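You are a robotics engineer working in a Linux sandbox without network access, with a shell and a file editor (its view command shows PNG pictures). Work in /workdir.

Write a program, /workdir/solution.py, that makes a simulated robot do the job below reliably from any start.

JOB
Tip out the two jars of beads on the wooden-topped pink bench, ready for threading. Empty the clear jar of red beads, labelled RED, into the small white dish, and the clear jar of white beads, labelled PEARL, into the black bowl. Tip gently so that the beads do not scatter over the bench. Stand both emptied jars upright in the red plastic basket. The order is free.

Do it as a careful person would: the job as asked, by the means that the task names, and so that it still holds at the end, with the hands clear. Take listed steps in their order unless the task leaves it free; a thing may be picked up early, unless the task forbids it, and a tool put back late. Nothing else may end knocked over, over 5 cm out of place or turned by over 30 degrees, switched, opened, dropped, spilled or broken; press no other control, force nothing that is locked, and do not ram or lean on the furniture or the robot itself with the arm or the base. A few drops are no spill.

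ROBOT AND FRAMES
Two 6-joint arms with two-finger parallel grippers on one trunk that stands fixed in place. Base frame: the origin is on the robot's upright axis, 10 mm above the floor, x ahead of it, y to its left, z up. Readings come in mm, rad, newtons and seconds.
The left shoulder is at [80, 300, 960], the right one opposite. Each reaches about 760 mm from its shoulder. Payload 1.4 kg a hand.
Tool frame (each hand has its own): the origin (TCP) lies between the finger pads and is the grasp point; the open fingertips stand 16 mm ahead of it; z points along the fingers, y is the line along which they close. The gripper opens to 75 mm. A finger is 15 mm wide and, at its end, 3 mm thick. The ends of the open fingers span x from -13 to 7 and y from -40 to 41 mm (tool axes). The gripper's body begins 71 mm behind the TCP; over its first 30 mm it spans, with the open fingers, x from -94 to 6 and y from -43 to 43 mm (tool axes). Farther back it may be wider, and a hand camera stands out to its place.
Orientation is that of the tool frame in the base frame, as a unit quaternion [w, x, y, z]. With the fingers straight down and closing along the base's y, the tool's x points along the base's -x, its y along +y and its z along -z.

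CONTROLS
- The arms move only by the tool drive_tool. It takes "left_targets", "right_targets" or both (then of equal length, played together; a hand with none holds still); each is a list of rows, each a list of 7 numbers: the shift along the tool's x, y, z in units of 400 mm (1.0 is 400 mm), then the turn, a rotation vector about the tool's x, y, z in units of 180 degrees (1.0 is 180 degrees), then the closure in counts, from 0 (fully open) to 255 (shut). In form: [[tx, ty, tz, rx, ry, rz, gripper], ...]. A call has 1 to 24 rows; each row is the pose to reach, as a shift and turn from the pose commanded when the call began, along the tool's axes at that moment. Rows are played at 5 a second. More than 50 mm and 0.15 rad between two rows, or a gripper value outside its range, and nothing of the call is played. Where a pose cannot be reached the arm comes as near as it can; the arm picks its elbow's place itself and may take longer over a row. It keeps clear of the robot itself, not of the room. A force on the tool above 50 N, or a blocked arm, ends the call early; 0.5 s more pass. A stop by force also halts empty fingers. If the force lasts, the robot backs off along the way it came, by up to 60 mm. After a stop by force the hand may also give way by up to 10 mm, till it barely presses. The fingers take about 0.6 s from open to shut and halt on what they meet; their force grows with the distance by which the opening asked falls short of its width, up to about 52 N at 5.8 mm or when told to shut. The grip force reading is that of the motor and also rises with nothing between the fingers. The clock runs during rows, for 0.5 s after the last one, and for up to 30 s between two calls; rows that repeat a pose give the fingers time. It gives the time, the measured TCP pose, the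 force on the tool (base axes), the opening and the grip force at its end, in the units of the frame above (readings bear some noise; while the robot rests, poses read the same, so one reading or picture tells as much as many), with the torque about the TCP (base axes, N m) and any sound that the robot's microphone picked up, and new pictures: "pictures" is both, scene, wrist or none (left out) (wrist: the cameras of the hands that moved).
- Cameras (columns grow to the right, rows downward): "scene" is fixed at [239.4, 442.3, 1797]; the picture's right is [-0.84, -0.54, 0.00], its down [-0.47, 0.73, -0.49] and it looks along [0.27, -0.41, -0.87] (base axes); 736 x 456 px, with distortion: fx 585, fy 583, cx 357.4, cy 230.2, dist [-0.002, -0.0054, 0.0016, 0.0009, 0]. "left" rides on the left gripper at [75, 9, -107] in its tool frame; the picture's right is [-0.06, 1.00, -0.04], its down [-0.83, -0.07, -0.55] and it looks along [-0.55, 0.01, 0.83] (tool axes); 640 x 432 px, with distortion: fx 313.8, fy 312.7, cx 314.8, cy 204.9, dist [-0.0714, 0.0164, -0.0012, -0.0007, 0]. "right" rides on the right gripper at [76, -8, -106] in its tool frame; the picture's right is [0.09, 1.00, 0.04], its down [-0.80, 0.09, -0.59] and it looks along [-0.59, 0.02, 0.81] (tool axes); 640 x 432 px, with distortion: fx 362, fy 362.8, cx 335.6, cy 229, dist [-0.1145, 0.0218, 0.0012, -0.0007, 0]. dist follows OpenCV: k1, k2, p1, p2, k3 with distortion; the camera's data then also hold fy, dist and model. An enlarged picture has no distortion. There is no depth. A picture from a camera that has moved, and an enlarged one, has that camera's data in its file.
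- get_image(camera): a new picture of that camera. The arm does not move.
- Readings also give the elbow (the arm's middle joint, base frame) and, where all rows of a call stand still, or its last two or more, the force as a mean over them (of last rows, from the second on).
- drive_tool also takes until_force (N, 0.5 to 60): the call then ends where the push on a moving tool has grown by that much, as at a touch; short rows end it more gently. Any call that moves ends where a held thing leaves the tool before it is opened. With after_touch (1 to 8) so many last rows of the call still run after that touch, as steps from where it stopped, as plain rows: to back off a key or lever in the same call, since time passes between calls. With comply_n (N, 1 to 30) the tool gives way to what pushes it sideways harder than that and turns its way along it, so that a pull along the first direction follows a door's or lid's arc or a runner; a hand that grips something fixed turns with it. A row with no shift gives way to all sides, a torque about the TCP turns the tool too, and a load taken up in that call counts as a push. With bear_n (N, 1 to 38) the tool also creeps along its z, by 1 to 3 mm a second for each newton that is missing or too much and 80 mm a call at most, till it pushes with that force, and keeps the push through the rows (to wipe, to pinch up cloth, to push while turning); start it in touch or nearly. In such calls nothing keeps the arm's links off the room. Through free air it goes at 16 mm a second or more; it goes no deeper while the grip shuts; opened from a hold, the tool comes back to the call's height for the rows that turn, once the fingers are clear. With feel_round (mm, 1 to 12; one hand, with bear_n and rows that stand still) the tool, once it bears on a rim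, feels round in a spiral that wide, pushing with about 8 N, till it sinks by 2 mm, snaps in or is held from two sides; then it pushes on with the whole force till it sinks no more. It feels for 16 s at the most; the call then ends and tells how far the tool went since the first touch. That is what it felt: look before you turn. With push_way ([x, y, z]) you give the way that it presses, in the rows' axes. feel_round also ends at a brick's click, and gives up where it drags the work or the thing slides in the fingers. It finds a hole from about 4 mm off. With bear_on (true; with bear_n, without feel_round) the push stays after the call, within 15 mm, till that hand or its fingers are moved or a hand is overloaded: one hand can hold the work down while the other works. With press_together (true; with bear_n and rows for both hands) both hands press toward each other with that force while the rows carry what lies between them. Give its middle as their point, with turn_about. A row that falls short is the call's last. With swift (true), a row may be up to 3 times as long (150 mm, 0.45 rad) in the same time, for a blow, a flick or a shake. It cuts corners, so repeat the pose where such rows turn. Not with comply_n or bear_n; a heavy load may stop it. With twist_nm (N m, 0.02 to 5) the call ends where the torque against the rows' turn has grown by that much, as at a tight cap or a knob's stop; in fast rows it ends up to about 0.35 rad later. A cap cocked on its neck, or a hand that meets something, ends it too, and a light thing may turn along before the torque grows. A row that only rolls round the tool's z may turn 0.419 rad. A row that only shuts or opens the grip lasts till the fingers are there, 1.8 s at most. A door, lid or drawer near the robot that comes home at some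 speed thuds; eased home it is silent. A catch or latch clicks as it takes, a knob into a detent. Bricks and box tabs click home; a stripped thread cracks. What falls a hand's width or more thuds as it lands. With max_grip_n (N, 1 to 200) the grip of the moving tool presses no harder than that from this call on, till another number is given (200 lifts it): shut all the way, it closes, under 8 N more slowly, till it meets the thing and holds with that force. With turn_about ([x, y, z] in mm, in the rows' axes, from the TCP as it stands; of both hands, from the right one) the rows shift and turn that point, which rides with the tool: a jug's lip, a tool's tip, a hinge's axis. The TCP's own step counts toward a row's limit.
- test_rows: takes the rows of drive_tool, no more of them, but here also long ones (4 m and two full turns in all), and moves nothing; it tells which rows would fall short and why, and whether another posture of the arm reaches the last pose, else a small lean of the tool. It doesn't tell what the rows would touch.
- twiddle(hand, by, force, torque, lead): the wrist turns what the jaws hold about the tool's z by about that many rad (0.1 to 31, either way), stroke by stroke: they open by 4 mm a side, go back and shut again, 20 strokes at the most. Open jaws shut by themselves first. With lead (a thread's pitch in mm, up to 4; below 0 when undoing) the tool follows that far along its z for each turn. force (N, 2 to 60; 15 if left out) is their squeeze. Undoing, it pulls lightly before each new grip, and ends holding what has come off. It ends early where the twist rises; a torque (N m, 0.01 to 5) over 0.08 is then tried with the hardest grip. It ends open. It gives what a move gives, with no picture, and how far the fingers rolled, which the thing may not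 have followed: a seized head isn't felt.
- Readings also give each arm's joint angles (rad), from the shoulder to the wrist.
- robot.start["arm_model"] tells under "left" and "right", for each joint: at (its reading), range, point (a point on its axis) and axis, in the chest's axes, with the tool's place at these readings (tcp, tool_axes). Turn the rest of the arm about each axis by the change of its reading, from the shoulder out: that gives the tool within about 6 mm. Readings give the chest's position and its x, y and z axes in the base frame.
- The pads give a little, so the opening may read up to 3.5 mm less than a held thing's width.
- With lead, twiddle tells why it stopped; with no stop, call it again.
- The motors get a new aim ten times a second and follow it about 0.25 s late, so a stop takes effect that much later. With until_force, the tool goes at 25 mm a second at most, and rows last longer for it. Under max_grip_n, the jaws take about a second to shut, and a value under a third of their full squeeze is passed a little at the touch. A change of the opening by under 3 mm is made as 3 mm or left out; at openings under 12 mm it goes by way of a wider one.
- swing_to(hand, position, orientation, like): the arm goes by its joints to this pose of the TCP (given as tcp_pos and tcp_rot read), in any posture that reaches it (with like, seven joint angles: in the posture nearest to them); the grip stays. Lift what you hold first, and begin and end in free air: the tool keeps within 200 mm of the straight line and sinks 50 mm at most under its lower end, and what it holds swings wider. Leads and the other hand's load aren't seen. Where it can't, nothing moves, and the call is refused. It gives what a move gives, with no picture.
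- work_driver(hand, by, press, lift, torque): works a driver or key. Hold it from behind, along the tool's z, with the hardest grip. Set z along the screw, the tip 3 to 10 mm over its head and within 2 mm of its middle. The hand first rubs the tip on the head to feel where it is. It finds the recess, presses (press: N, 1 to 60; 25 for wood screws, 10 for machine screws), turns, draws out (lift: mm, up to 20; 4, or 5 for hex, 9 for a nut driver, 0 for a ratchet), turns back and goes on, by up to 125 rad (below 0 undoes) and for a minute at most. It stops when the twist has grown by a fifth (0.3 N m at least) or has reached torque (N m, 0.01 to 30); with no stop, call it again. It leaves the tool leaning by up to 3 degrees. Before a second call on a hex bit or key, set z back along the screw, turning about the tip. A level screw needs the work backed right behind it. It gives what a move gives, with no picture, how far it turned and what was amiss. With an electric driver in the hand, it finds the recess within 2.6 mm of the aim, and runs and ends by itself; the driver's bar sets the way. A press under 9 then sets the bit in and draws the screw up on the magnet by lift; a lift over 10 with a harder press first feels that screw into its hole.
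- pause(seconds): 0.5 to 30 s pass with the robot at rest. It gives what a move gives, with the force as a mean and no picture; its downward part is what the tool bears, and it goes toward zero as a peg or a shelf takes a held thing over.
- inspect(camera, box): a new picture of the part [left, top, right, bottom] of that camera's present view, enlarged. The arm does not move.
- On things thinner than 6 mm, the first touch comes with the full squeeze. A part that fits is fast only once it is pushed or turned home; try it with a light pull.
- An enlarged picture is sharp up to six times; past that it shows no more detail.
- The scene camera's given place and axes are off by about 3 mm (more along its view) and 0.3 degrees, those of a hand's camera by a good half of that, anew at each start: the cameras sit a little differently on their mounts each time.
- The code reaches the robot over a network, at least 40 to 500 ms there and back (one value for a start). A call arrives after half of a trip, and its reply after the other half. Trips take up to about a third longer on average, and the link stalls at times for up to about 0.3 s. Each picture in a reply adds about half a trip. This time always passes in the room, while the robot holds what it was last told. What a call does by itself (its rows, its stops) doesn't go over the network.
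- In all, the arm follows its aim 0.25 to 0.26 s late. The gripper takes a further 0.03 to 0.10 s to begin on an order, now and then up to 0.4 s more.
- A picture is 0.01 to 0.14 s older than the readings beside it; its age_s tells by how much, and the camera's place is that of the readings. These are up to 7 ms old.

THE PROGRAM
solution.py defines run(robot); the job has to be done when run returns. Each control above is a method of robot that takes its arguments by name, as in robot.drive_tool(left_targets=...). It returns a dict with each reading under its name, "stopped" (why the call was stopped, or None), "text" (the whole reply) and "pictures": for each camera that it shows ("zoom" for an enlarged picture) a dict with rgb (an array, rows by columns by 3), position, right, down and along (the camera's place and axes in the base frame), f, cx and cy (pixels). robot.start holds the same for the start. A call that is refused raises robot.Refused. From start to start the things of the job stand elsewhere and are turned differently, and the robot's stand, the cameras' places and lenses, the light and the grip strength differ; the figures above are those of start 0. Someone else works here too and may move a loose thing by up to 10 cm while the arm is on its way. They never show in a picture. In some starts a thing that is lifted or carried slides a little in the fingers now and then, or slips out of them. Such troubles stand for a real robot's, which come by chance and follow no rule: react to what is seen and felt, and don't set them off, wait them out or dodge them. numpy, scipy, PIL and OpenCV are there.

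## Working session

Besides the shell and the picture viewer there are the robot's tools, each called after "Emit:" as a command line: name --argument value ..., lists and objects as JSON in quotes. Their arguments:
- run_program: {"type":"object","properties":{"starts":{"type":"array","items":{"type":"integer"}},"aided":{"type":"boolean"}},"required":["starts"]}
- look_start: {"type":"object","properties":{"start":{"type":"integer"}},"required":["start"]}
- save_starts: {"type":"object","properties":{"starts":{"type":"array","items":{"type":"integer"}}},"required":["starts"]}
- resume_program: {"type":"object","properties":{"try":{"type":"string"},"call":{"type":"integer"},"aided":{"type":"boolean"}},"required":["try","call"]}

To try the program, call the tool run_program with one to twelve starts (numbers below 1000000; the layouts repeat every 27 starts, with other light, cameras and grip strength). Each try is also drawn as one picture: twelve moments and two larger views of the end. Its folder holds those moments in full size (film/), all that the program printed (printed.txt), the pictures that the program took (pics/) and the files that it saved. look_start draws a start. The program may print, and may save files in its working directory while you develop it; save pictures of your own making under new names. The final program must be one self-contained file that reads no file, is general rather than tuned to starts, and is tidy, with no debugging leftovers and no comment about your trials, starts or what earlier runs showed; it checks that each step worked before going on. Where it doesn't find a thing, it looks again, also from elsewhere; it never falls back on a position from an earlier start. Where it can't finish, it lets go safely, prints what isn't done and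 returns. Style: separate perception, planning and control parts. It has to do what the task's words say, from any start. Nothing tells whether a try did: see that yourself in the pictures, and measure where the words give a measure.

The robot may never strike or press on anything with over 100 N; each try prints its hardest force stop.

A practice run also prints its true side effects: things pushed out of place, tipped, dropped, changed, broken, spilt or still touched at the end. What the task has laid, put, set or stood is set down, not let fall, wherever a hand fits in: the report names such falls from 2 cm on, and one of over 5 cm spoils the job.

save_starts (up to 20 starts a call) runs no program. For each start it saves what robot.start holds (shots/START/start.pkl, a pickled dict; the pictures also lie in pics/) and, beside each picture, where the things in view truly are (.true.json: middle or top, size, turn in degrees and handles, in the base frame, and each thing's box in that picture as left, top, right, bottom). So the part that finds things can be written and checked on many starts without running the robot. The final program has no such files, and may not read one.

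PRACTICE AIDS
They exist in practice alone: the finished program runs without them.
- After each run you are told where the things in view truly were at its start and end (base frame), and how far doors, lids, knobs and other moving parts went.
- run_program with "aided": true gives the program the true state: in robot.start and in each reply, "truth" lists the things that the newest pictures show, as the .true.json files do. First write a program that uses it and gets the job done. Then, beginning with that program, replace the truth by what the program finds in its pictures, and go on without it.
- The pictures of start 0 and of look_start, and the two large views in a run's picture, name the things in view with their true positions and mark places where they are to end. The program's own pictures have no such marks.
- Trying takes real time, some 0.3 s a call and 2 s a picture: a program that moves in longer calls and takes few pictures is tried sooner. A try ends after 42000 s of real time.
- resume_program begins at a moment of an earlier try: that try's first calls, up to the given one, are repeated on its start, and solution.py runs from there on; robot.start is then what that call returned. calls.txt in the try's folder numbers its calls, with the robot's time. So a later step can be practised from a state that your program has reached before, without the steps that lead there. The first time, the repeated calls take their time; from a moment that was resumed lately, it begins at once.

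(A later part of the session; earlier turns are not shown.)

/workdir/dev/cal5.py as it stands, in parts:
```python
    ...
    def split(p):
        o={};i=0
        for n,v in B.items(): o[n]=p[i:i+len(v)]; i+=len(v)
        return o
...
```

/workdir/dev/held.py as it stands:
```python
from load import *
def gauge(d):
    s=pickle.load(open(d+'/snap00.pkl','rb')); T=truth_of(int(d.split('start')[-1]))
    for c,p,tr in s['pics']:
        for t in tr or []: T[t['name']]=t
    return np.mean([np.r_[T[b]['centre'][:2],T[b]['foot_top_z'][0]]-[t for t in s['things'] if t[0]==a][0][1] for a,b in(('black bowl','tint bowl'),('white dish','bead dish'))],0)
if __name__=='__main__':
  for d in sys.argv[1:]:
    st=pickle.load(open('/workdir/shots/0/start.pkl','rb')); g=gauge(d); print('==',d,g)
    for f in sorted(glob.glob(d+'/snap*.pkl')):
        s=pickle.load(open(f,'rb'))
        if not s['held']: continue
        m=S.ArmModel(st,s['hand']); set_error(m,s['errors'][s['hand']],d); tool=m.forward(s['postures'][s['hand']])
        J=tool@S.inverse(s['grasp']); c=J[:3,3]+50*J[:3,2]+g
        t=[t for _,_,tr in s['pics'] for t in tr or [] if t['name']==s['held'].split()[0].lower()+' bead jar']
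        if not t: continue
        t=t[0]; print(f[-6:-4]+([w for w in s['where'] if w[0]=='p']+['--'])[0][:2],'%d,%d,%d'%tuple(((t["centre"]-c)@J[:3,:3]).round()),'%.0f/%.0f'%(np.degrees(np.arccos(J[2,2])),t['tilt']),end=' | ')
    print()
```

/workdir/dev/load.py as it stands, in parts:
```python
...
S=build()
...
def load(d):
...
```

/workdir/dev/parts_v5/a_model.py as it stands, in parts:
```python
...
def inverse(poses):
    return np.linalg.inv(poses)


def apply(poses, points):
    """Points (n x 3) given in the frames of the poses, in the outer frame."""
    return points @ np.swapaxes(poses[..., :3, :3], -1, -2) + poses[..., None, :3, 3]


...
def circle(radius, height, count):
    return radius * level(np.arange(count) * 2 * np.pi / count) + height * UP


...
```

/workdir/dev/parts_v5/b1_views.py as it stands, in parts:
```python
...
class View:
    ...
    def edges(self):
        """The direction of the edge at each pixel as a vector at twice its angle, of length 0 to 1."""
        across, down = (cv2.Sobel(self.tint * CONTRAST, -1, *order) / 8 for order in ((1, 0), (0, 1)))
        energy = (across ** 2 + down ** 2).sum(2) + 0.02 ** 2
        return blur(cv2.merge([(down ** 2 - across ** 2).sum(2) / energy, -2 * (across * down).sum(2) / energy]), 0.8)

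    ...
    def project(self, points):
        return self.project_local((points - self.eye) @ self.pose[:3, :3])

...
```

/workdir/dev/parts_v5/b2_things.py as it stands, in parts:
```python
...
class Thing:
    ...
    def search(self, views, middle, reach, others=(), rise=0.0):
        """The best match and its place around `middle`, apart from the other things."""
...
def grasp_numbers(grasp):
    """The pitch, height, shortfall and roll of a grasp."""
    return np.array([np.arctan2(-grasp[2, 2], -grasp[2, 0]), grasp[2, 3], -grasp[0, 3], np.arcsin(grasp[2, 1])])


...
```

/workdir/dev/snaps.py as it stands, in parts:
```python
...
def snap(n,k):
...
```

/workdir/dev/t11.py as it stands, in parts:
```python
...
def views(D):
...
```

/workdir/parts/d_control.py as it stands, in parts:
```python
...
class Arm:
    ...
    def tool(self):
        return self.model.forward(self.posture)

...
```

View /workdir/dev/v.png

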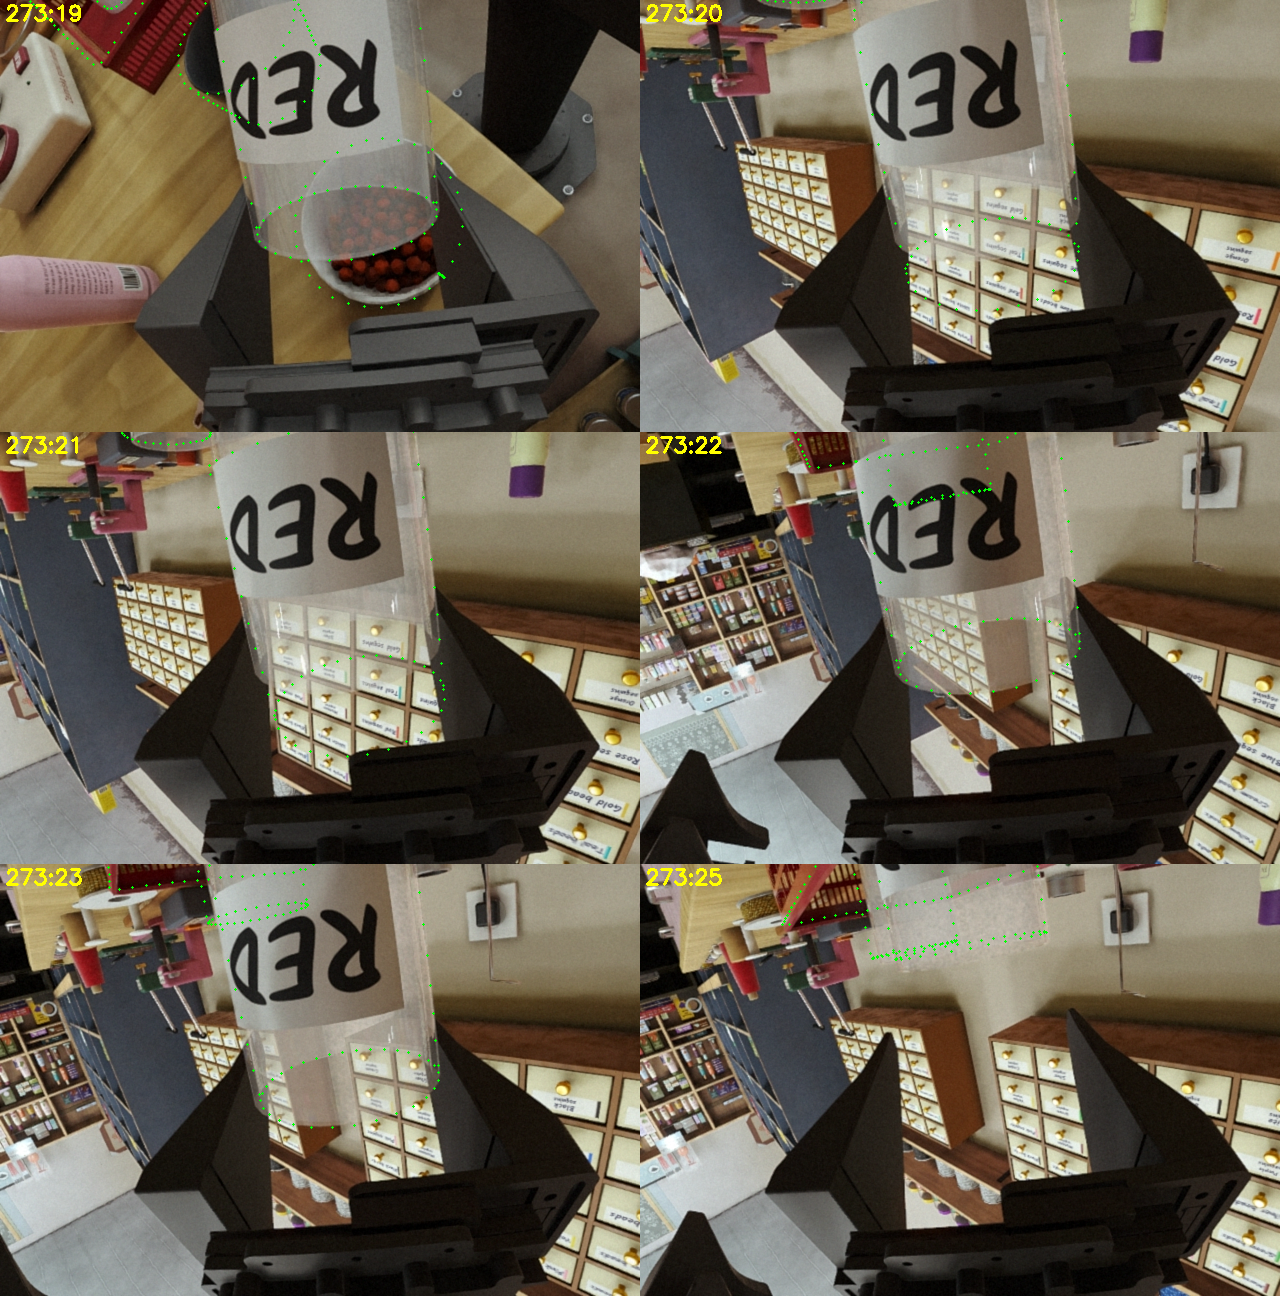

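```bash
cd /workdir && python3 - <<'E'
import re,glob
for f in sorted(glob.glob('runs/01[1-7]_*/dbg.txt')):
    prev=None; step=''
    for l in open(f):
        if 'STEP' in l: step=' '.join(l.split()[2:7])
        m=re.search(r'grip ([\d.]+)',l)
        if m: prev=float(m.group(1))
        m=re.search(r'seat \[(.*)\] ([\d.-]+) ([\d.]+)',l)
        if m:
            d=[float(x) for x in m.group(1).split()]
            op=float(m.group(3))
            if prev is not None and (abs(d[0])>5 or abs(d[1])>6 or abs(d[2])>6 or abs(op-prev)>0.5):
                print(f[5:-8],step,d,m.group(2),prev,op)
            prev=op
E
```

```text
011_start110 110 RED jar pick l [0.48, -9.7, -3.7] 0.29 69.4 69.4
011_start110 149 RED jar pour l [2.98, -0.33, -2.18] 0.45 70.6 69.8
011_start114 125 RED jar pour l [0.32, -2.28, 0.14] 0.33 70.0 69.4
011_start115 67 RED jar pour l [3.2, 0.11, -2.65] 0.35 70.2 69.4
011_start115 161 RED jar stow r [7.18, -8.85, -4.04] 0.19 72.9 72.9
011_start115 164 RED jar stow r [-1.19, -8.56, -2.0] 0.2 72.9 72.9
011_start117 103 RED jar stow l [2.68, -0.54, -1.8] 0.32 68.8 67.6
011_start117 121 PEARL jar pick l [-0.51, -4.34, 9.95] 0.34 67.6 67.6
013_start154 127 PEARL jar set down [-1.98, -1.2, 1.94, -0.86] 0.33 68.2 66.2
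013_start157 25 PEARL jar pick l [1.11, -4.37, 1.11, -0.01] 0.32 68.1 67.3
013_start157 54 PEARL jar pour l [6.43, -1.57, 1.41, -0.72] 0.45 67.3 67.3
013_start159 37 PEARL jar pick r [-1.44, -1.49, 8.87, 0.68] 0.31 69.4 69.4
013_start159 118 RED jar pick l [-2.78, -5.31, 6.47, 0.82] 0.29 67.0 67.0
015_start214 155 RED jar pick l [-0.2, -1.38, -1.54, -0.48] 0.27 69.4 68.6
015_start214 170 RED jar pour l [-0.18, -6.14, -1.24, -0.16] 0.21 69.4 69.1
015_start214 192 RED jar set down [-0.16, 6.54, 1.35, -0.05] 0.21 69.1 69.1
016_start226 89 PEARL jar pour r [1.01, 0.07, -2.03, -0.31] 0.31 70.2 69.4
016_start227 160 RED jar stow l [-1.18, -1.48, 1.84, -0.59] 0.25 69.3 68.7
016_start237 155 PEARL jar pick l [-1.58, -1.88, 6.85, -0.01] 0.36 69.6 69.6
016_start240 59 PEARL jar set down [-0.58, 0.92, 0.35, -1.29] 0.28 70.8 70.2
016_start240 147 RED jar set down [-1.5, -1.53, 1.98, -0.33] 0.4 70.0 69.4
016_start240 200 RED jar stow l [-5.44, 5.81, -5.56, 0.46] 0.26 70.0 70.0
016_start267 79 PEARL jar stow r [5.78, -3.8, 1.42, 0.82] 0.37 69.0 68.7
016_start267 96 RED jar pick l [-0.87, 0.65, 7.96, 0.33] 0.32 66.1 66.1
016_start267 115 RED jar set down [-8.67, -2.44, 3.56, 0.13] 0.35 66.1 63.5
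017_start270 118 PEARL jar set down [-1.9, -2.91, 4.58, -1.15] 0.35 69.3 68.0
017_start273 57 PEARL jar pour r [1.53, -0.77, -2.27, 0.32] 0.37 70.2 69.6
017_start273 130 RED jar stow l [-1.72, -17.1, -1.06, -0.41] 0.23 69.0 69.0
017_start273 133 RED jar stow l [3.38, 22.87, 1.94, -1.95] 0.22 69.0 69.0
017_start275 42 RED jar pour r [0.95, 0.37, -1.93, -0.75] 0.29 69.9 69.2
017_start285 98 PEARL jar pour l [1.29, -0.86, -1.88, 0.39] 0.42 70.3 69.6
```

```bash
cd /workdir/dev && cat t48.py; cat snaps.py; cat harness.py; sed -n '/STEP 155/,$p' ../runs/015_start214/dbg.txt | cut -c1-120 | head -50
```

```text
from snaps import *
import os
def cases():
    f='/workdir/dev/holds.pkl'
    if not os.path.exists(f):
        C=[]
        for d in sorted(glob.glob('/workdir/runs/01[45]_start*')):
            n=int(d.split('start')[-1]); g=gauge(d)
            for p in sorted(glob.glob(d+'/snap*.pkl')):
                k=int(p[-6:-4]); s=pickle.load(open(p,'rb'))
                if s['held'] and any(c!='scene' for c,_,_ in s['pics']): C.append((n,k))
        pickle.dump(C,open(f,'wb'))
    return pickle.load(open(f,'rb'))
C=cases(); part=int(sys.argv[1]); step=int(sys.argv[2]); R=[]; t0=time.time()
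for n,k in (C[::step]+[(214,k) for k in range(26,33)])[part::2]:
    o=snap(n,k); v=o.views[-1]; g=gauge(o.dir); t=o.truth.get(TN[o.held.name])
    if not t or o.where[-1]=='put_down': continue
    row=[]
    for dh,dp in ((0,0),(-26,7)):
        if dh and n==214 and 26<=k<=32: dh=0
        g0=S.side_grasp(*(S.grasp_numbers(o.grasp)+[dp*S.DEG,dh,0,0]))
        gr,m=S.NearJar(o.held,v).held(g0); J=v.tool@S.inverse(gr); e=(t['centre']-(J@[0,0,50,1])[:3]-g)@J[:3,:3]; row+=[*e,m,np.degrees(np.arccos(J[2,2]))-t['tilt']]
    R.append(row)
    if max(abs(row[2]),abs(row[7]),abs(row[0]),abs(row[5]))>8: print(n,k,o.where[-2:],np.array(row),flush=True)
R=np.array(R); print(len(R),'rms',np.sqrt((R**2).mean(0)),'min m',np.sort(R[:,3])[:5],'t',(time.time()-t0)/len(R))
from load import *
from held import gauge
TN={'black bowl':'tint bowl','white dish':'bead dish','red basket':'plastic basket','RED jar':'red bead jar','PEARL jar':'pearl bead jar'}
_st={}
def start_of(d):
    import os,json
    if d not in _st:
        if os.path.exists(d+'/start.pkl'): _st[d]=pickle.load(open(d+'/start.pkl','rb'))
        else:
            _st[d]=pickle.load(open(d+'/log.pkl','rb'))[0][2]; pickle.dump(_st[d],open(d+'/start.pkl','wb'))
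    return _st[d]
def rundir(n): return sorted(glob.glob('/workdir/runs/*_start%d'%n))[-1]
def snap(n,k):
    d=rundir(n); s=pickle.load(open(d+'/snap%02d.pkl'%k,'rb')); st=start_of(d)
    ms={h:S.ArmModel(st,h) for h in S.HANDS}
    for h in ms: set_error(ms[h],s['errors'][h],d)
    sv=S.Survey(); sv.top.value[:]=s['things'][0][1][2]
    for t,(name,foot,place,size) in zip(sv.things,s['things']):
        t.name=name; t.place.value[:]=t.place.mean[:]=place; t.size.value[:]=size
        if abs(foot[2]-sv.top.value[0])>1e-6: t.base=S.Estimate([foot[2]],[0])
    err=S.Estimate(s['scene'],np.zeros(6)); views=[]; T={}
    for c,p,tr in sorted(s['pics'],key=lambda x:x[0]!='scene'):
        for t in tr or []: T[t['name']]=t
        v=S.SceneView(p,err) if c in('scene','zoom') else S.HandView(p,ms[c],*p['state'][1:4])
        for h in ms:
            if h!=c: ce,ra=ms[h].spheres(s['postures'][h],S.NOTHING); v.hide(ce,ra+6)
        views.append(v)
    held=[t for t in sv.things if t.name==s['held']]
    return types.SimpleNamespace(s=s,models=ms,survey=sv,views=views,truth=T,held=held[0] if held else None,grasp=s['grasp'],dir=d,where=s['where'])
def draw(im,v,t,col=(0,255,0),k=1):
    f=t.pose; p,_=t.outline((v.eye-f[:3,3])@f[:3,:3])
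    for x,y in v.project(S.apply(f,p)): 
        if abs(x)<5000 and abs(y)<5000: cv2.circle(im,(int((x+.5)*k),int((y+.5)*k)),1,col,-1)
def over(o,v):
    im=v.rgb.copy()
    for t in o.survey.things:
        if t is o.held: t=types.SimpleNamespace(pose=o.models[o.s['hand']].forward(o.s['postures'][o.s['hand']])@S.inverse(o.grasp),outline=t.outline)
        draw(im,v,t)
    return im
if __name__=='__main__':
    ims=[]
    for a in sys.argv[3:]:
        n,k=map(int,a.split(':')[:2]); o=snap(n,k); v=o.views[0 if a.endswith(':s') else -1]; im=over(o,v); cv2.putText(im,a,(5,20),0,.7,(255,255,0),2); ims.append(im)
    mont(ims,int(sys.argv[1]),scale=float(sys.argv[2]))
import pickle, time, traceback
np.set_printoptions(suppress=True, linewidth=220, precision=2)
_LOG = None
_T0 = time.time()
def say(*a):
    print('%4d' % (time.time() - _T0), *a, file=_LOG, flush=True)
class Rec:
    def __init__(s, robot): s.r = robot; s.log = [('start', {}, robot.start)]; s.start = robot.start; s.Refused = robot.Refused
    def __getattr__(s, n):
        def f(**k):
            r = getattr(s.r, n)(**k); s.log.append((n, k, r)); return r
        return f
if 'run' in globals():
    _run = run
    def run(robot):
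        global _LOG, REC
        _LOG = open('dbg.txt', 'w'); REC = robot = Rec(robot)
        try: _run(robot)
        except Exception: say(traceback.format_exc()); print('CRASH', traceback.format_exc()[-300:])
        finally:
            import resource; say("END MB", resource.getrusage(0).ru_maxrss // 1024, "cpu", round(time.process_time())); pickle.dump(robot.log, open("log.pkl", "wb"))
_N = [0]
def snap(job, views):
    """Save the job's beliefs and the raw pictures of the latest views."""
    import copy
    pics = [(c, p, r.get('truth')) for n, k, r in REC.log[-len(views):] for c, p in r['pictures'].items()]
    d = dict(pics=pics, things=[(t.name, t.foot, t.place.value.copy(), t.size.value.copy()) for t in job.survey.things], held=job.held and job.held.name, grasp=job.grasp,
             hand=job.arm and job.arm.hand, postures={h: a.posture for h, a in job.arms.items()}, errors={h: a.model.error.copy() for h, a in job.arms.items()}, scene=job.scene_error.value.copy(), call=len(REC.log), where=[f.name for f in traceback.extract_stack()[-4:-1]])
    pickle.dump(d, open('snap%02d.pkl' % _N[0], 'wb')); say('  snap', _N[0], len(REC.log) - 1); _N[0] += 1
def describe(s, m):
    g = s.grasp; d = '%s %s %.2f' % (s.action, s.hand[0], s.risk) + ' p%.0f h%.0f s%.0f' % (np.degrees(np.arcsin(-g[2, 2])), g[2, 3], -g[0, 3])
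    if s.action == 'pour': return d + ' ' + str(s.target[:2] / DEG) + str(s.target[2:])
    r = s.target[:3, 3] - m.base
    return d + ' r%.0f y%.0f' % (norm(r[:2]), (bearing(s.target[:3, 0]) - bearing(r)) / DEG) + ' @%.0f,%.0f' % tuple(s.target[:2, 3])
 697 STEP 155 RED jar pick l 0.96 p30 h68 s0 r594 y0 @647,208
 697 route 40.0 [19. 20.] 2
 721   snap 22 157
 722   left? RED jar 0.43 0.43 [1.64 0.18]
 730   snap 23 161
 730   servo [ 0.83  0.65 -3.71] 0.27
 735   servo [0.32 0.12 0.15] 0.26
 741   servo [-0.79 -1.09 -0.23] 0.26
 743   snap 24 166
 743   at [-0.99  1.26 66.17] [-0.  0. 68.] bend 1.3724455370956
 748   grip 69.4
 753   seat [-0.2  -1.38 -1.54 -0.48] 0.27 68.6
 753   snap 25 169
 759 STEP 170 RED jar pour l 0.98 p30 h65 s-1 [ 48. -18.][]
 759 route 40.0 [20. 34.] 9
 789   seat [ 4.78 -1.79  0.34 -1.03] 0.23 69.1
 791   snap 26 173
 791   left? white dish 0.51 0.51 [ 0.24 -0.19]
 809   seat [ 2.94  3.64 -1.96 -0.13] 0.25 69.4
 812   snap 27 178
 812   left? white dish 0.57 0.56 [-1.29  0.44]
 824   seat [-0.18 -6.14 -1.24 -0.16] 0.21 69.1
 826   snap 28 181
 826   left? white dish 0.19 0.2 [14.04 30.11]
 869   seat [ 4.39  5.77 -3.13  2.69] 0.23 69.1
 869   snap 29 188
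 869   tilt 122.06408186379714
 888   speckle white dish 0.062205262
 893 STEP 192 RED jar set down l 0.41 p42 h66 s-7 r607 y36 @602,28
 894 route 40.0 [17. 19.] 9
 913   seat [-0.57 -0.43  1.56 -1.18] 0.17 69.1
 915   snap 30 194
 927   seat [-0.16  6.54  1.35 -0.05] 0.21 69.1
 929   snap 31 198
 939   lower [18.9 19.2 18.3]
 942   snap 32 203
 953   snap 33 206
 953   stands [-2.9  -2.02 -0.52] 0.32 aim [-2.7   1.74  0.52]
 955 STEP 207 RED jar pick r 0.03 p40 h88 s0 r635 y3 @605,26
 956 route 40.0 [17. 19.] 6
 968 route 40.0 [22. 21.] 4
 979   snap 34 210
 979   left? RED jar 0.67 0.67 [ 0.85 -3.12]
 989   snap 35 214
 989   servo [ 2.48  0.02 -0.66] 0.33
 994   servo [-0.29 -0.03 -0.92] 0.31
1000   servo [-0.37 -0.24 -0.27] 0.31
1001   snap 36 219
1001   at [ 0.18  1.   87.28] [-0.  0. 88.] bend 0.7574264310822647
1006   grip 68.9
```

```bash
cd /workdir/dev && cat > t50.py <<'E'
from snaps import *
import os
def stat(o,v0,v1):
    jar=o.held; P=v1.tool@S.inverse(o.grasp)
    pts=np.r_[S.circle(jar.radius-6,5,16),S.circle(jar.radius-6,jar.height,16)]
    px=v1.project(S.apply(P,pts)); m=cv2.fillPoly(np.zeros_like(v1.clear),[cv2.convexHull(np.int32(px))],1)*v1.clear
    a,b=(np.maximum(v.edges[...,0],0)*m for v in (v0,v1))
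    k=m>0
    return np.corrcoef(a[k],b[k])[0,1]
for d in sorted(glob.glob('/workdir/runs/01[5-7]_start*'))[int(sys.argv[1])::2]:
    n=int(d.split('start')[-1]); prev=None; out=[]
    for p in sorted(glob.glob(d+'/snap*.pkl')):
        k=int(p[-6:-4]); s=pickle.load(open(p,'rb'))
        if not s['held']: prev=None; continue
        if not any(c!='scene' for c,_,_ in s['pics']) or s['where'][-1]=='put_down': continue
        o=snap(n,k)
        if prev is not None:
            dd=(S.grasp_numbers(o.grasp)-S.grasp_numbers(prev.grasp))/[S.DEG,1,1,S.DEG]
            out.append('%d:%.2f%s'%(k,stat(prev,prev.views[-1],o.views[-1]),'(%.0f)'%abs(dd).max() if abs(dd).max()>3 else ''))
        prev=o
    print(n,' '.join(out),flush=True)
E
python3 t50.py 0 > o0.txt 2>&1 & python3 t50.py 1 > o1.txt 2>&1; wait; cat o0.txt o1.txt
```

```text
190 4:0.50 5:0.32 6:0.21 7:0.27 13:0.46 14:0.26 26:0.61 27:0.80 28:0.27 29:0.12 30:0.27 31:0.11
209 4:0.51 5:0.29 6:0.16 7:0.36 13:0.30 14:0.38 26:0.74 27:0.46 28:0.28 29:0.22 30:0.25(3) 31:0.19
213 4:0.85 5:0.84 6:0.67 7:0.78 8:0.79 9:0.65 24:0.90 25:0.87 32:0.46 33:0.54 34:0.15 35:0.24 36:0.35 37:0.18
218 4:0.74 5:0.70 6:0.73 7:0.85 8:0.81 9:0.57 21:0.65(4) 22:0.49 23:0.26 24:0.38 25:0.47 26:0.46
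227 4:0.41(3) 5:0.28 6:0.28 7:0.39 8:0.30 9:0.46 21:0.58(3) 22:0.49 23:0.18 24:0.32 25:0.22 26:0.32(5)
240 4:0.45 5:0.68 12:0.40 13:0.62 14:0.68 15:0.17(4) 16:0.54 28:0.33 29:0.45 30:0.14 31:0.19 32:-0.02(6) 33:0.04(6)
270 4:0.63 5:0.61 6:0.26 7:0.16 8:0.43 9:0.19 25:0.51 26:0.41 27:0.25 28:0.35 29:0.05 30:0.08
274 4:0.84 5:0.75 6:0.63 7:0.60 8:0.51 9:0.48(4) 16:0.55 17:0.55 18:0.35 19:0.36 20:0.34 21:0.19
285 4:0.62 5:0.72 6:0.26 7:0.16 8:0.32 9:0.28 16:0.32 17:0.73 18:0.29 19:0.22 20:0.21(5) 21:0.11(5)
203 4:0.42 5:0.36 6:0.15 7:0.31 13:0.21 14:0.21 25:0.55(5) 26:0.45 33:0.35 34:0.47 35:0.22 36:0.42 37:0.11 38:0.09
212 10:0.54 11:0.33 12:0.32 13:0.41(3) 19:0.64 20:0.58 27:0.65 28:0.15(3) 29:0.09 30:0.28 31:0.56 32:0.51 39:0.34 40:0.26
214 4:0.39 5:0.42 6:0.40 7:0.59 13:0.32 14:0.48(3) 26:-0.07(5) 27:0.41(4) 28:0.51(6) 29:0.39(6) 30:0.35 31:0.41(7) 38:0.67(4) 39:0.48
226 8:0.35 9:0.41 10:0.27 11:0.25 12:0.11 13:0.23 33:0.48(3) 34:0.32 35:0.23 36:0.35(4) 37:0.37 38:0.27
237 4:0.69 5:0.68 12:0.43(3) 13:0.65 14:0.34(4) 15:0.24(4) 16:0.31 17:0.30 29:0.63 30:0.43 37:0.42(4) 38:0.72 39:0.37 40:0.40 41:0.40 42:0.24
267 4:0.88 5:0.30(3) 6:0.79 7:0.86 8:0.13(6) 9:0.77 22:0.11 23:0.45 24:0.22 25:0.27 26:0.10(5) 27:0.11(3)
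273 4:0.30 5:0.63 6:0.32 7:0.29 8:0.35 9:0.16 16:0.09 17:0.86 18:0.80 19:0.71 20:0.43(17) 21:0.54(5) 22:0.43(23) 23:0.51
275 4:0.58 5:0.53 6:0.19 7:0.21 8:0.47 9:0.35 16:0.68 17:0.21(4) 18:0.43 19:0.52 20:0.17 21:0.22
292 4:0.67 5:0.52 6:0.44 8:0.53 9:0.51 10:0.48 11:0.65 12:0.56 13:0.47 20:0.69 21:0.84 22:0.10 23:0.12 24:0.32(3) 25:0.24(4)
```

```bash
cd /workdir && cat parts/b3_fit.py parts/b4_bench.py parts/b5_survey.py
```

```text
# --------------------------------------------------------- perception: fitting

class Fit:
    """Robust least squares over some estimates, from what the pictures show."""

    def __init__(self, estimates):
        self.estimates = list(dict.fromkeys(estimates))
        ends = np.cumsum([len(estimate.value) for estimate in self.estimates])
        self.columns = {e: np.arange(end - len(e.value), end) for e, end in zip(self.estimates, ends)}
        self.count = ends[-1]
        self.view_slopes = {}

    def slope(self, function, estimates):
        """The change of the function's value with each fitted number, in units of its spread."""
        here = function()
        slope = np.zeros(here.shape + (self.count,))
        for estimate in estimates:
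            for k, column in enumerate(self.columns.get(estimate, ())):
                estimate.value[k] += 1e-3 * estimate.spread[k]
                slope[..., column] = 1e3 * (function() - here)
                estimate.value[k] -= 1e-3 * estimate.spread[k]
        return slope

    def through_view(self, view, rays, by_ray, by_eye):
        """Slopes of misfits, given their change with the view's rays and with its eye."""
        by_pose = np.concatenate([by_ray[:, :, None] * rays[:, None], by_eye[:, :, None]], 2)
        return by_pose.reshape(-1, 12) @ self.view_slopes[view]

    def run(self, evidence, tolerances):
        """One step for each tolerance (px), beyond which a misfit counts less and less."""
        views = {view for item in evidence for view in item.views}
        for tolerance in tolerances:
            self.view_slopes = {view: self.slope(view.locate, view.estimates)[:3].reshape(12, -1) for view in views}
            matrix = np.eye(self.count)
            pull = np.concatenate([(e.mean - e.value) / np.maximum(e.spread, 1e-9) for e in self.estimates])
            for item in evidence:
                misfits, slopes, weights = item.misfits(self, tolerance)
                weights = weights / (tolerance ** 2 + misfits ** 2) / (1 + (misfits / 4 / tolerance) ** 2)
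                matrix += slopes.T * weights @ slopes
                pull -= slopes.T * weights @ misfits
            step = np.linalg.solve(matrix, pull)
            for estimate, columns in self.columns.items():
                estimate.value += estimate.spread * step[columns]
            for view in views:
                view.pose = view.locate()


class Pairing:
    """Spots that two views both show: their rays have to meet."""

    def __init__(self, views, rays):
        self.views, self.rays = views, rays

    @classmethod
    def among(cls, views):
        sift, spots, pairings = cv2.SIFT_create(1500, contrastThreshold=0.015, enable_precise_upscale=True), {}, []
        for view in views:
            points, traits = sift.detectAndCompute(cv2.cvtColor(view.rgb, cv2.COLOR_RGB2GRAY), np.uint8(view.clear))
            if len(points) > 10:
                spots[view] = view.rays(cv2.KeyPoint_convert(points)), np.sqrt(traits / traits.sum(1, keepdims=True))
        for first, second in combinations(spots, 2):
            unlike = 1.0001 - spots[first][1] @ spots[second][1].T
            match = unlike.argmin(1)
            best, next_best = np.partition(unlike, 1, axis=1)[:, :2].T
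            sure = (best < 0.56 * next_best) & (unlike.argmin(0)[match] == np.arange(len(match)))
            if sure.any():
                pairings.append(cls((first, second), (spots[first][0][sure], spots[second][0][match[sure]])))
        return pairings

    def misfits(self, fit, tolerance):
        first, second = self.views
        a, b = (rays @ view.pose[:3, :3].T for view, rays in zip(self.views, self.rays))
        span = norm(second.eye - first.eye)
        line = (second.eye - first.eye) / span
        by_a, by_b, normals = np.cross(b, line), np.cross(line, a), np.cross(a, b)
        skew = normals @ line
        by_line = (normals - skew[:, None] * line) / span
        slopes = (fit.through_view(first, self.rays[0], by_a, -by_line)
                  + fit.through_view(second, self.rays[1], by_b, by_line))
        scale = min(first.focus[0], second.focus[0]) / np.hypot(norm(by_a), norm(by_b))
        return skew * scale, slopes * scale[:, None], min(1, (40 / len(a)) ** 0.5)


class Sighting:
    """A thing in a view: its outline has to lie on edges of the picture."""

    def __init__(self, view, thing):
        self.view, self.views, self.thing = view, [view], thing

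    def _outline(self):
        frame = self.thing.pose
        points, directions = self.thing.outline((self.view.eye - frame[:3, 3]) @ frame[:3, :3])
        return np.array([apply(frame, points), directions @ frame[:3, :3].T])

    def _edges(self, reach):
        """For each point of the outline the likeliest edge within the reach (px), and its clarity."""
        view = self.view
        points, directions = self._outline()
        pixels = view.project(points)
        along = unit(view.project(points + directions) - pixels)
        across = along[:, ::-1] * [1, -1]
        offsets = np.arange(-reach - 1, reach + 1.1, 0.25)
        strips = pixels[:, None] + across[:, None] * offsets[:, None]
        profiles = 1 + np.mean([sample(view.smooth, strips + shift * along[:, None]) for shift in (-1.5, 0, 1.5)], 0)
        strengths = norm((profiles[:, 8:] - profiles[:, :-8]) / profiles.mean(1, keepdims=True) @ TO_TINT * CONTRAST)
        strengths = ndimage.gaussian_filter1d(strengths, 1.5, axis=1)
        strengths, offsets = strengths[:, 1:-1] * (np.diff(np.sign(np.diff(strengths))) < 0), offsets[5:-5]
        best = (np.sqrt(strengths) * np.exp(-(offsets / reach) ** 2)).argmax(1)
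        clarity = ramp(strengths[np.arange(len(best)), best], 0.03, 0.12)
        return pixels + across * offsets[best, None], clarity * (sample(view.clear, pixels) > 0.99)

    def misfits(self, fit, tolerance):
        view = self.view
        points, directions = self._outline()
        pixels, clarity = self._edges(1.5 + 2.5 * tolerance)
        rays = view.rays(pixels)
        normals = view.focus[0] * unit(np.cross(points - view.eye, directions))
        by_eye = normals / norm(points - view.eye)[:, None]
        slopes = fit.through_view(view, rays, normals, by_eye)
        slopes -= fit.slope(lambda: (self._outline()[0] * by_eye).sum(1), self.thing.estimates)
        return (rays @ view.pose[:3, :3].T * normals).sum(1), slopes, 0.3 * clarity


# ------------------------------------------------------- perception: the bench

class BenchEdge(Thing):
    """A stretch of the bench's border, with the wood on the side of its x axis."""

    def __init__(self, views, things, headings, gaps):
        """Find the edge with one of these headings, at one of these distances from the nearest thing."""
        super().__init__("bench edge", "wood", things[0].base, [0, 270, 0], np.zeros(3))
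        feet = np.array([thing.foot for thing in things])
        heading, gap = grid(headings, gaps).reshape(-1, 2).T
        offset = (level(heading) @ (feet - feet.mean(0)).T).min(1) - gap
        places = np.c_[feet.mean(0) + level(heading) * offset[:, None], heading]
        self.score, place = self.best_of(views, places, [6, 6, 0, 0.03 if len(headings) > 1 else 0.002])
        self.put(place)

    def outline(self, eyes):
        return np.linspace(-1, 1, 40)[:, None] * self.size.value, unit(self.size.value)

    def probes(self):
        points = self.outline(None)[0][::3]
        return points + [14, 0, 0], np.r_[points - [14, 0, 0], points[::2] - [90, 0, 0]]

    def depth(self, points):
        return (points - self.foot) @ self.pose[:3, 0]


class Bench:
    """The extent of the bench, and how high it is built up with things other than those of the job."""

    STEP, REACH = 3.0, 840.0  # of the views as laid flat on the bench
    TALLEST = 215.0

    def __init__(self, views, things):
        self.middle = np.mean([thing.foot for thing in things], 0)
        self.height = self.middle[2]
        clearest = BenchEdge(views, things, np.arange(0, 360, 3) * DEG, np.arange(25, 250, 8))
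        edges = [BenchEdge(views, things, [clearest.place.value[2] + turn * np.pi / 2], np.arange(25, 300, 3))
                 for turn in range(4)]
        facing = np.argmin([edge.depth(np.zeros(3)) for edge in edges])
        self.front, self.back = edges[facing], edges[facing - 2]
        end = max(edges[facing - 1], edges[facing - 3], key=lambda edge: edge.score)
        self.ends = [end] if end.score > 0.3 else []
        say('edges', np.array([edges[facing - k].score for k in (0, 2, 1, 3)]), self.front.place.value[2] / DEG, self.front.depth(np.array([0 * UP, self.back.foot])))  #dbg
        self.cells = stack(*np.moveaxis(Room.CELLS, -1, 0), self.height)
        self.clutter = np.maximum(self._carve(self._backgrounds(views, things)), 10 * self._litter(views, things))
        for thing in things:
            self.clutter[thing.footprint(self.cells) < 10] = 0

    def inset(self, points):
        """How far the points lie within the bench's front edge and ends."""
        return np.min([edge.depth(points) for edge in (self.front, *self.ends)], 0)

    def add_clutter(self, view, pixels):
        """Build the map up where these pixels of the view show something new, as high as the wood stays hidden."""
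        new = sample(np.float32(pixels), view.project(self.cells)) > 0.99
        columns = self.cells[new][:, None] + np.arange(0, self.TALLEST, Room.STEP)[:, None] * UP
        hidden = sample(np.maximum(pixels, 1 - view.colours["wood"]), view.project(columns)) > 0.5
        say('  new clutter', new.sum())  #dbg
        self.clutter[new] = np.maximum(self.clutter[new], Room.STEP * hidden.cumprod(1).sum(1))

    def _backgrounds(self, views, things):
        """Each view, laid flat: where it shows the bare bench or wall, and where it tells anything at all."""
        def haze(image):
            small = cv2.resize(np.float32(image), None, fx=1 / 8, fy=1 / 8, interpolation=cv2.INTER_AREA)
            return cv2.resize(blur(small, 2.5), image.shape[1::-1])

        offsets = np.arange(-self.REACH, self.REACH, self.STEP)
        plane = self.middle + grid(offsets, offsets, [0])[:, :, 0]
        wall = self.back.depth(plane) < -4
        top = (self.inset(plane) > 4) & (self.back.depth(plane) > 4)
        flats = {}
        for view in views:
            pixels = view.project(plane)
            tint, clear = sample(view.tint, pixels), sample(view.clear, pixels) > 0.99
            covered = {thing: sample(thing.silhouette(view), pixels) > 0 for thing in things}
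            clear_of_things = clear & (top | wall) & ~np.any(list(covered.values()), 0)
            wood = top & clear_of_things & (sample(view.colours["wood"], pixels) > 0.5)
            if wood.sum() > 500:
                tint -= np.median(tint[wood], 0)
                bare = (wood & (norm(tint / [0.16, 0.25, 0.9]) < 1)) | (wall & clear_of_things)
                known = np.any([covered[thing] & clear & (sample(view.colours[thing.colour], pixels) > 0.5)
                                for thing in things if thing.colour in ("red", "black")], 0)
                flats[view] = tint, bare, clear_of_things, known
        tints = np.sort([np.where(bare[..., None], tint, np.inf) for tint, bare, _, _ in flats.values()], 0)
        counts = np.isfinite(tints).sum(0)
        usual = np.where(counts > 2 * top[..., None], np.take_along_axis(tints, counts[None] // 2, 0)[0], 0)
        for view, (tint, _, clear, known) in flats.items():
            change = (tint - usual) * CONTRAST
            alike = clear * ramp(norm(change), 0.35, 0.15)
            for _ in range(2):
                sheen = haze(change * alike[..., None]) / (haze(alike) + 0.05)[..., None]
                alike = clear * ramp(norm(change - sheen), 0.2, 0.1)
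            yield view, np.float32(stack(np.maximum(alike, known), clear | known))

    def _litter(self, views, things):
        """The cells on which something thin and flat lies: most views show sharp edges there."""
        sharp, seen = 0, 1.5
        for view in views:
            pixels = view.project(self.cells + 3 * UP)
            clear = sample(view.clear * (1 - np.max([thing.silhouette(view) for thing in things], 0)), pixels) > 0.99
            detail = cv2.dilate(norm((view.tint - blur(view.tint, 2)) * CONTRAST), np.ones((3, 3)))
            sharp += clear * ramp(sample(detail, pixels), 0.05, 0.11)
            seen += clear
        return ndimage.binary_opening((sharp / seen > 0.5) & (self.inset(self.cells) > 10), np.ones((2, 2)))

    def _carve(self, backgrounds):
        """For each cell, the height up to which nearly all views find something in their way."""
        heights = np.arange(0, self.TALLEST, Room.STEP)
        votes = np.zeros((len(heights),) + self.cells.shape[:2], np.float32)
        for view, background in backgrounds:
            eye = view.eye - self.middle
            vote = background @ np.float32([-4, 1])
            for layer, height in zip(votes, heights[heights < eye[2] - 30]):
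                scale = eye[2] / (eye[2] - height)
                corner = eye[:2] + (Room.LOW - view.eye)[:2] * scale + self.REACH
                layer += cv2.warpAffine(vote, np.c_[np.eye(2) * scale * Room.STEP, corner[::-1]] / self.STEP,
                                        layer.shape[::-1], flags=cv2.WARP_INVERSE_MAP | cv2.INTER_LINEAR)
        tops = heights[np.cumsum(np.clip(votes - 1, -1.5, 10), 0).argmax(0)]
        tops += 18 * ramp(tops, 80, 140)  # the slender tips of tall things hardly show
        return ndimage.grey_opening(tops, 2) * (self.inset(self.cells) > -10)


class Survey:
    """What is known of the bench and the things on it."""

    def __init__(self):
        self.top = Estimate([850.0], [15])  # the height of a workbench, until it is measured
        self.bowl = Round("black bowl", "black", self.top, [49, 5.5, 55], [2, 2, 1.5])
        self.dish = Round("white dish", "white", self.top, [45, 5.5, 40], [2, 2, 1.5])
        self.basket = Basket("red basket", "red", self.top, [85, 130, 60], [6, 9, 3])
        self.jars = [Jar("jar", "milky", self.top, [36, 3.6, 100], [0.7, 0.7, 1.5]) for _ in range(2)]
        self.things = [self.bowl, self.dish, self.basket, *self.jars]
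        self.views = []
        self.bench = None

    @property
    def middle(self):
        return np.mean([thing.foot for thing in self.things], 0)

    def glance(self, view):
        """Place the things roughly from the scene camera alone, to know where to look."""
        self.views.append(view)
        self.bowl.put(self.bowl.search([view], np.array([300.0, 0]), 900, rise=15)[1])
        for count, thing in enumerate(self.things[1:], 1):
            thing.put(thing.search([view], self.bowl.foot, 520, self.things[:count])[1])

    def measure(self):
        """Calibrate the cameras and the arms against all views, and find the things in them."""
        cameras = [estimate for view in self.views for estimate in view.estimates]
        evidence = Pairing.among(self.views)
        Fit(cameras).run(evidence, [30, 20, 12, 8, 5, 3, 2, 1.5, 1, 0.7, 0.5])
        middle = self.middle
        for count, thing in enumerate(self.things):
            match, place = thing.search(self.views, middle, 500, self.things[:count], rise=3 if count else 25)
            say(thing.name, round(match, 2), place)  #dbg
            if match < 0.25:
                raise StepFailed(f"no {thing.name} was found")
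            thing.put(place)
            if count == 0:
                self.top.value[:] = place[2]
            evidence += [Sighting(view, thing) for view in self.views]
            if thing is self.dish:
                Fit(cameras + [self.top, self.bowl.place, self.dish.place]).run(evidence, [5, 4, 3, 2, 1.5, 1])
        Fit(self.basket.estimates[1:]).run([Sighting(view, self.basket) for view in self.views], [6, 5, 4, 3, 2])
        shapes = [estimate for thing in self.things for estimate in thing.estimates]
        Fit(cameras + shapes).run(evidence, [2, 1.5, 1, 0.7, 0.5, 0.5])
        self.bench = Bench(self.views, self.things)
        self.jars.sort(key=self._redness, reverse=True)
        self.jars[0].name, self.jars[1].name = "RED jar", "PEARL jar"
        say([(t.name, t.foot, t.size.value) for t in self.things], [self._redness(j) for j in self.jars])  #dbg

    def _redness(self, jar):
        beads = jar.foot + np.r_[circle(24, 12, 12), circle(24, 25, 12)]
        tints = [sample(view.tint, view.project(beads))[:, 0] for view in self.views
                 if sample(view.clear, view.project(beads)).min() > 0.99]
        return np.median(np.percentile(tints, 70, axis=1))

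    def _search_around(self, thing, views, reach, others):
        others = [other for other in others if other is not thing and {type(thing), type(other)} != {Jar, Basket}]
        return thing.search(views, thing.foot, reach, others)

    def has_left(self, thing, views, others):
        """Whether the views show the thing clearly better somewhere nearby than at its place."""
        here, _ = thing.best_of(views, np.array([[*thing.foot, thing.place.value[2]]]), [4, 4, 0, 0])
        there, place = self._search_around(thing, views, 120, others)
        say('  left?', thing.name, round(here, 2), round(there, 2), place[:2] - thing.foot[:2])  #dbg
        return there > max(here + 0.15, 0.3) and norm(place[:3] - thing.foot) > 15

    def _find_fallen(self, jar, views, reach, others, upright_match):
        """Take the jar as fallen if the views show it clearly better so than upright."""
        match, lie = jar.search_fallen(views, reach, set(others) & set(self.jars) - {jar})
        say('  fallen?', round(match, 2), lie[:3, 3], lie[:3, 2])  #dbg
        raised = lie[2, 3] - self.bench.height
        if match < max(upright_match + 0.1, 0.4) or (raised < 10 and lie[2, 2] > np.cos(12 * DEG)):
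            return False
        jar.put(np.r_[lie[:3, 3], 0])
        jar.raised, jar.lean = raised, lie[:3, :3]
        return True

    def find_again(self, thing, views, reach, others):
        """Look for a thing within the reach of where it was last; tells whether it was found."""
        match, place = self._search_around(thing, views, reach, others)
        say('  again', thing.name, round(match, 2), place[:2] - thing.foot[:2])  #dbg
        if thing in self.jars and len(views) > 2 and self._find_fallen(thing, views, reach, others, match):
            return True
        if match < 0.3:
            return False
        contents = {jar: inverse(thing.pose) @ jar.pose for jar in self.jars
                    if thing is self.basket and self.in_basket(jar)}
        place[3] -= np.pi * round((place[3] - thing.place.value[2]) / np.pi)
        thing.put(place)
        if thing in self.jars:
            self.stand(thing, place)
        Fit([thing.place]).run([Sighting(view, thing) for view in views], [3, 2, 1.5, 1, 1])
        for jar, seat in contents.items():
            self.stand(jar, thing.pose @ seat[:, 3])
        return True

    def stand(self, jar, foot):
        jar.put(np.r_[foot[:2], 0, 0])
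        jar.raised, jar.lean = self.basket.FLOOR * self.in_basket(jar), np.eye(3)

    def vessel_for(self, jar):
        return self.dish if jar is self.jars[0] else self.bowl

    def looks_empty(self, vessel, view):
        speckle = view.speckle(vessel.foot + vessel.height * UP + np.r_[circle(8, -10, 6), circle(18, -10, 10)])
        say('  speckle', vessel.name, speckle)  #dbg
        return speckle is not None and speckle < 0.02

    def in_basket(self, jar):
        return self.basket.footprint(jar.foot) < -jar.radius / 2

    def hemmed_in(self, jar):
        return jar.fallen or self.in_basket(jar)


class Watch:
    """Notices from the scene camera that something has left its place: bare wood shows where it stood."""

    def __init__(self, view, survey):
        self.view = view
        bench, cells = survey.bench, survey.bench.cells
        near = np.min([thing.footprint(cells) for thing in survey.things], 0) < 200
        pixels = view.project(cells[near & (bench.inset(cells) > 10) & (bench.back.depth(cells) > 10)])
        watched = cv2.fillPoly(np.zeros_like(view.clear), [cv2.convexHull(np.int32(pixels))], 1)
        self.watched = watched * cv2.erode(view.clear, np.ones((25, 25))) > 0
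        self.wood = np.median(view.tint[self.watched & (view.colours["wood"] > 0.5)], 0)

    def forget(self, thing):
        self.watched &= cv2.dilate(thing.silhouette(self.view), np.ones((9, 9))) == 0

    def _wood_only_in(self, first, second):
        """The pixels that are bare wood in the first view and not in the second."""
        a, b = ((view.tint - self.wood)[..., :2] for view in (first, second))
        pixels = (norm(a) < 0.13) & (norm(b) > 0.22) & (norm(a - b) > 0.2)
        return ndimage.binary_opening(pixels & self.watched & (first.clear * second.clear > 0), np.ones((3, 3)))

    def bared(self, view):
        return self._wood_only_in(view, self.view)

    def gone(self, view, things):
        bared = self.bared(view)
        return [thing for thing in things if thing.silhouette(view)[bared].sum() > 15]

    def covered(self, view):
        return self._wood_only_in(self.view, view)
```

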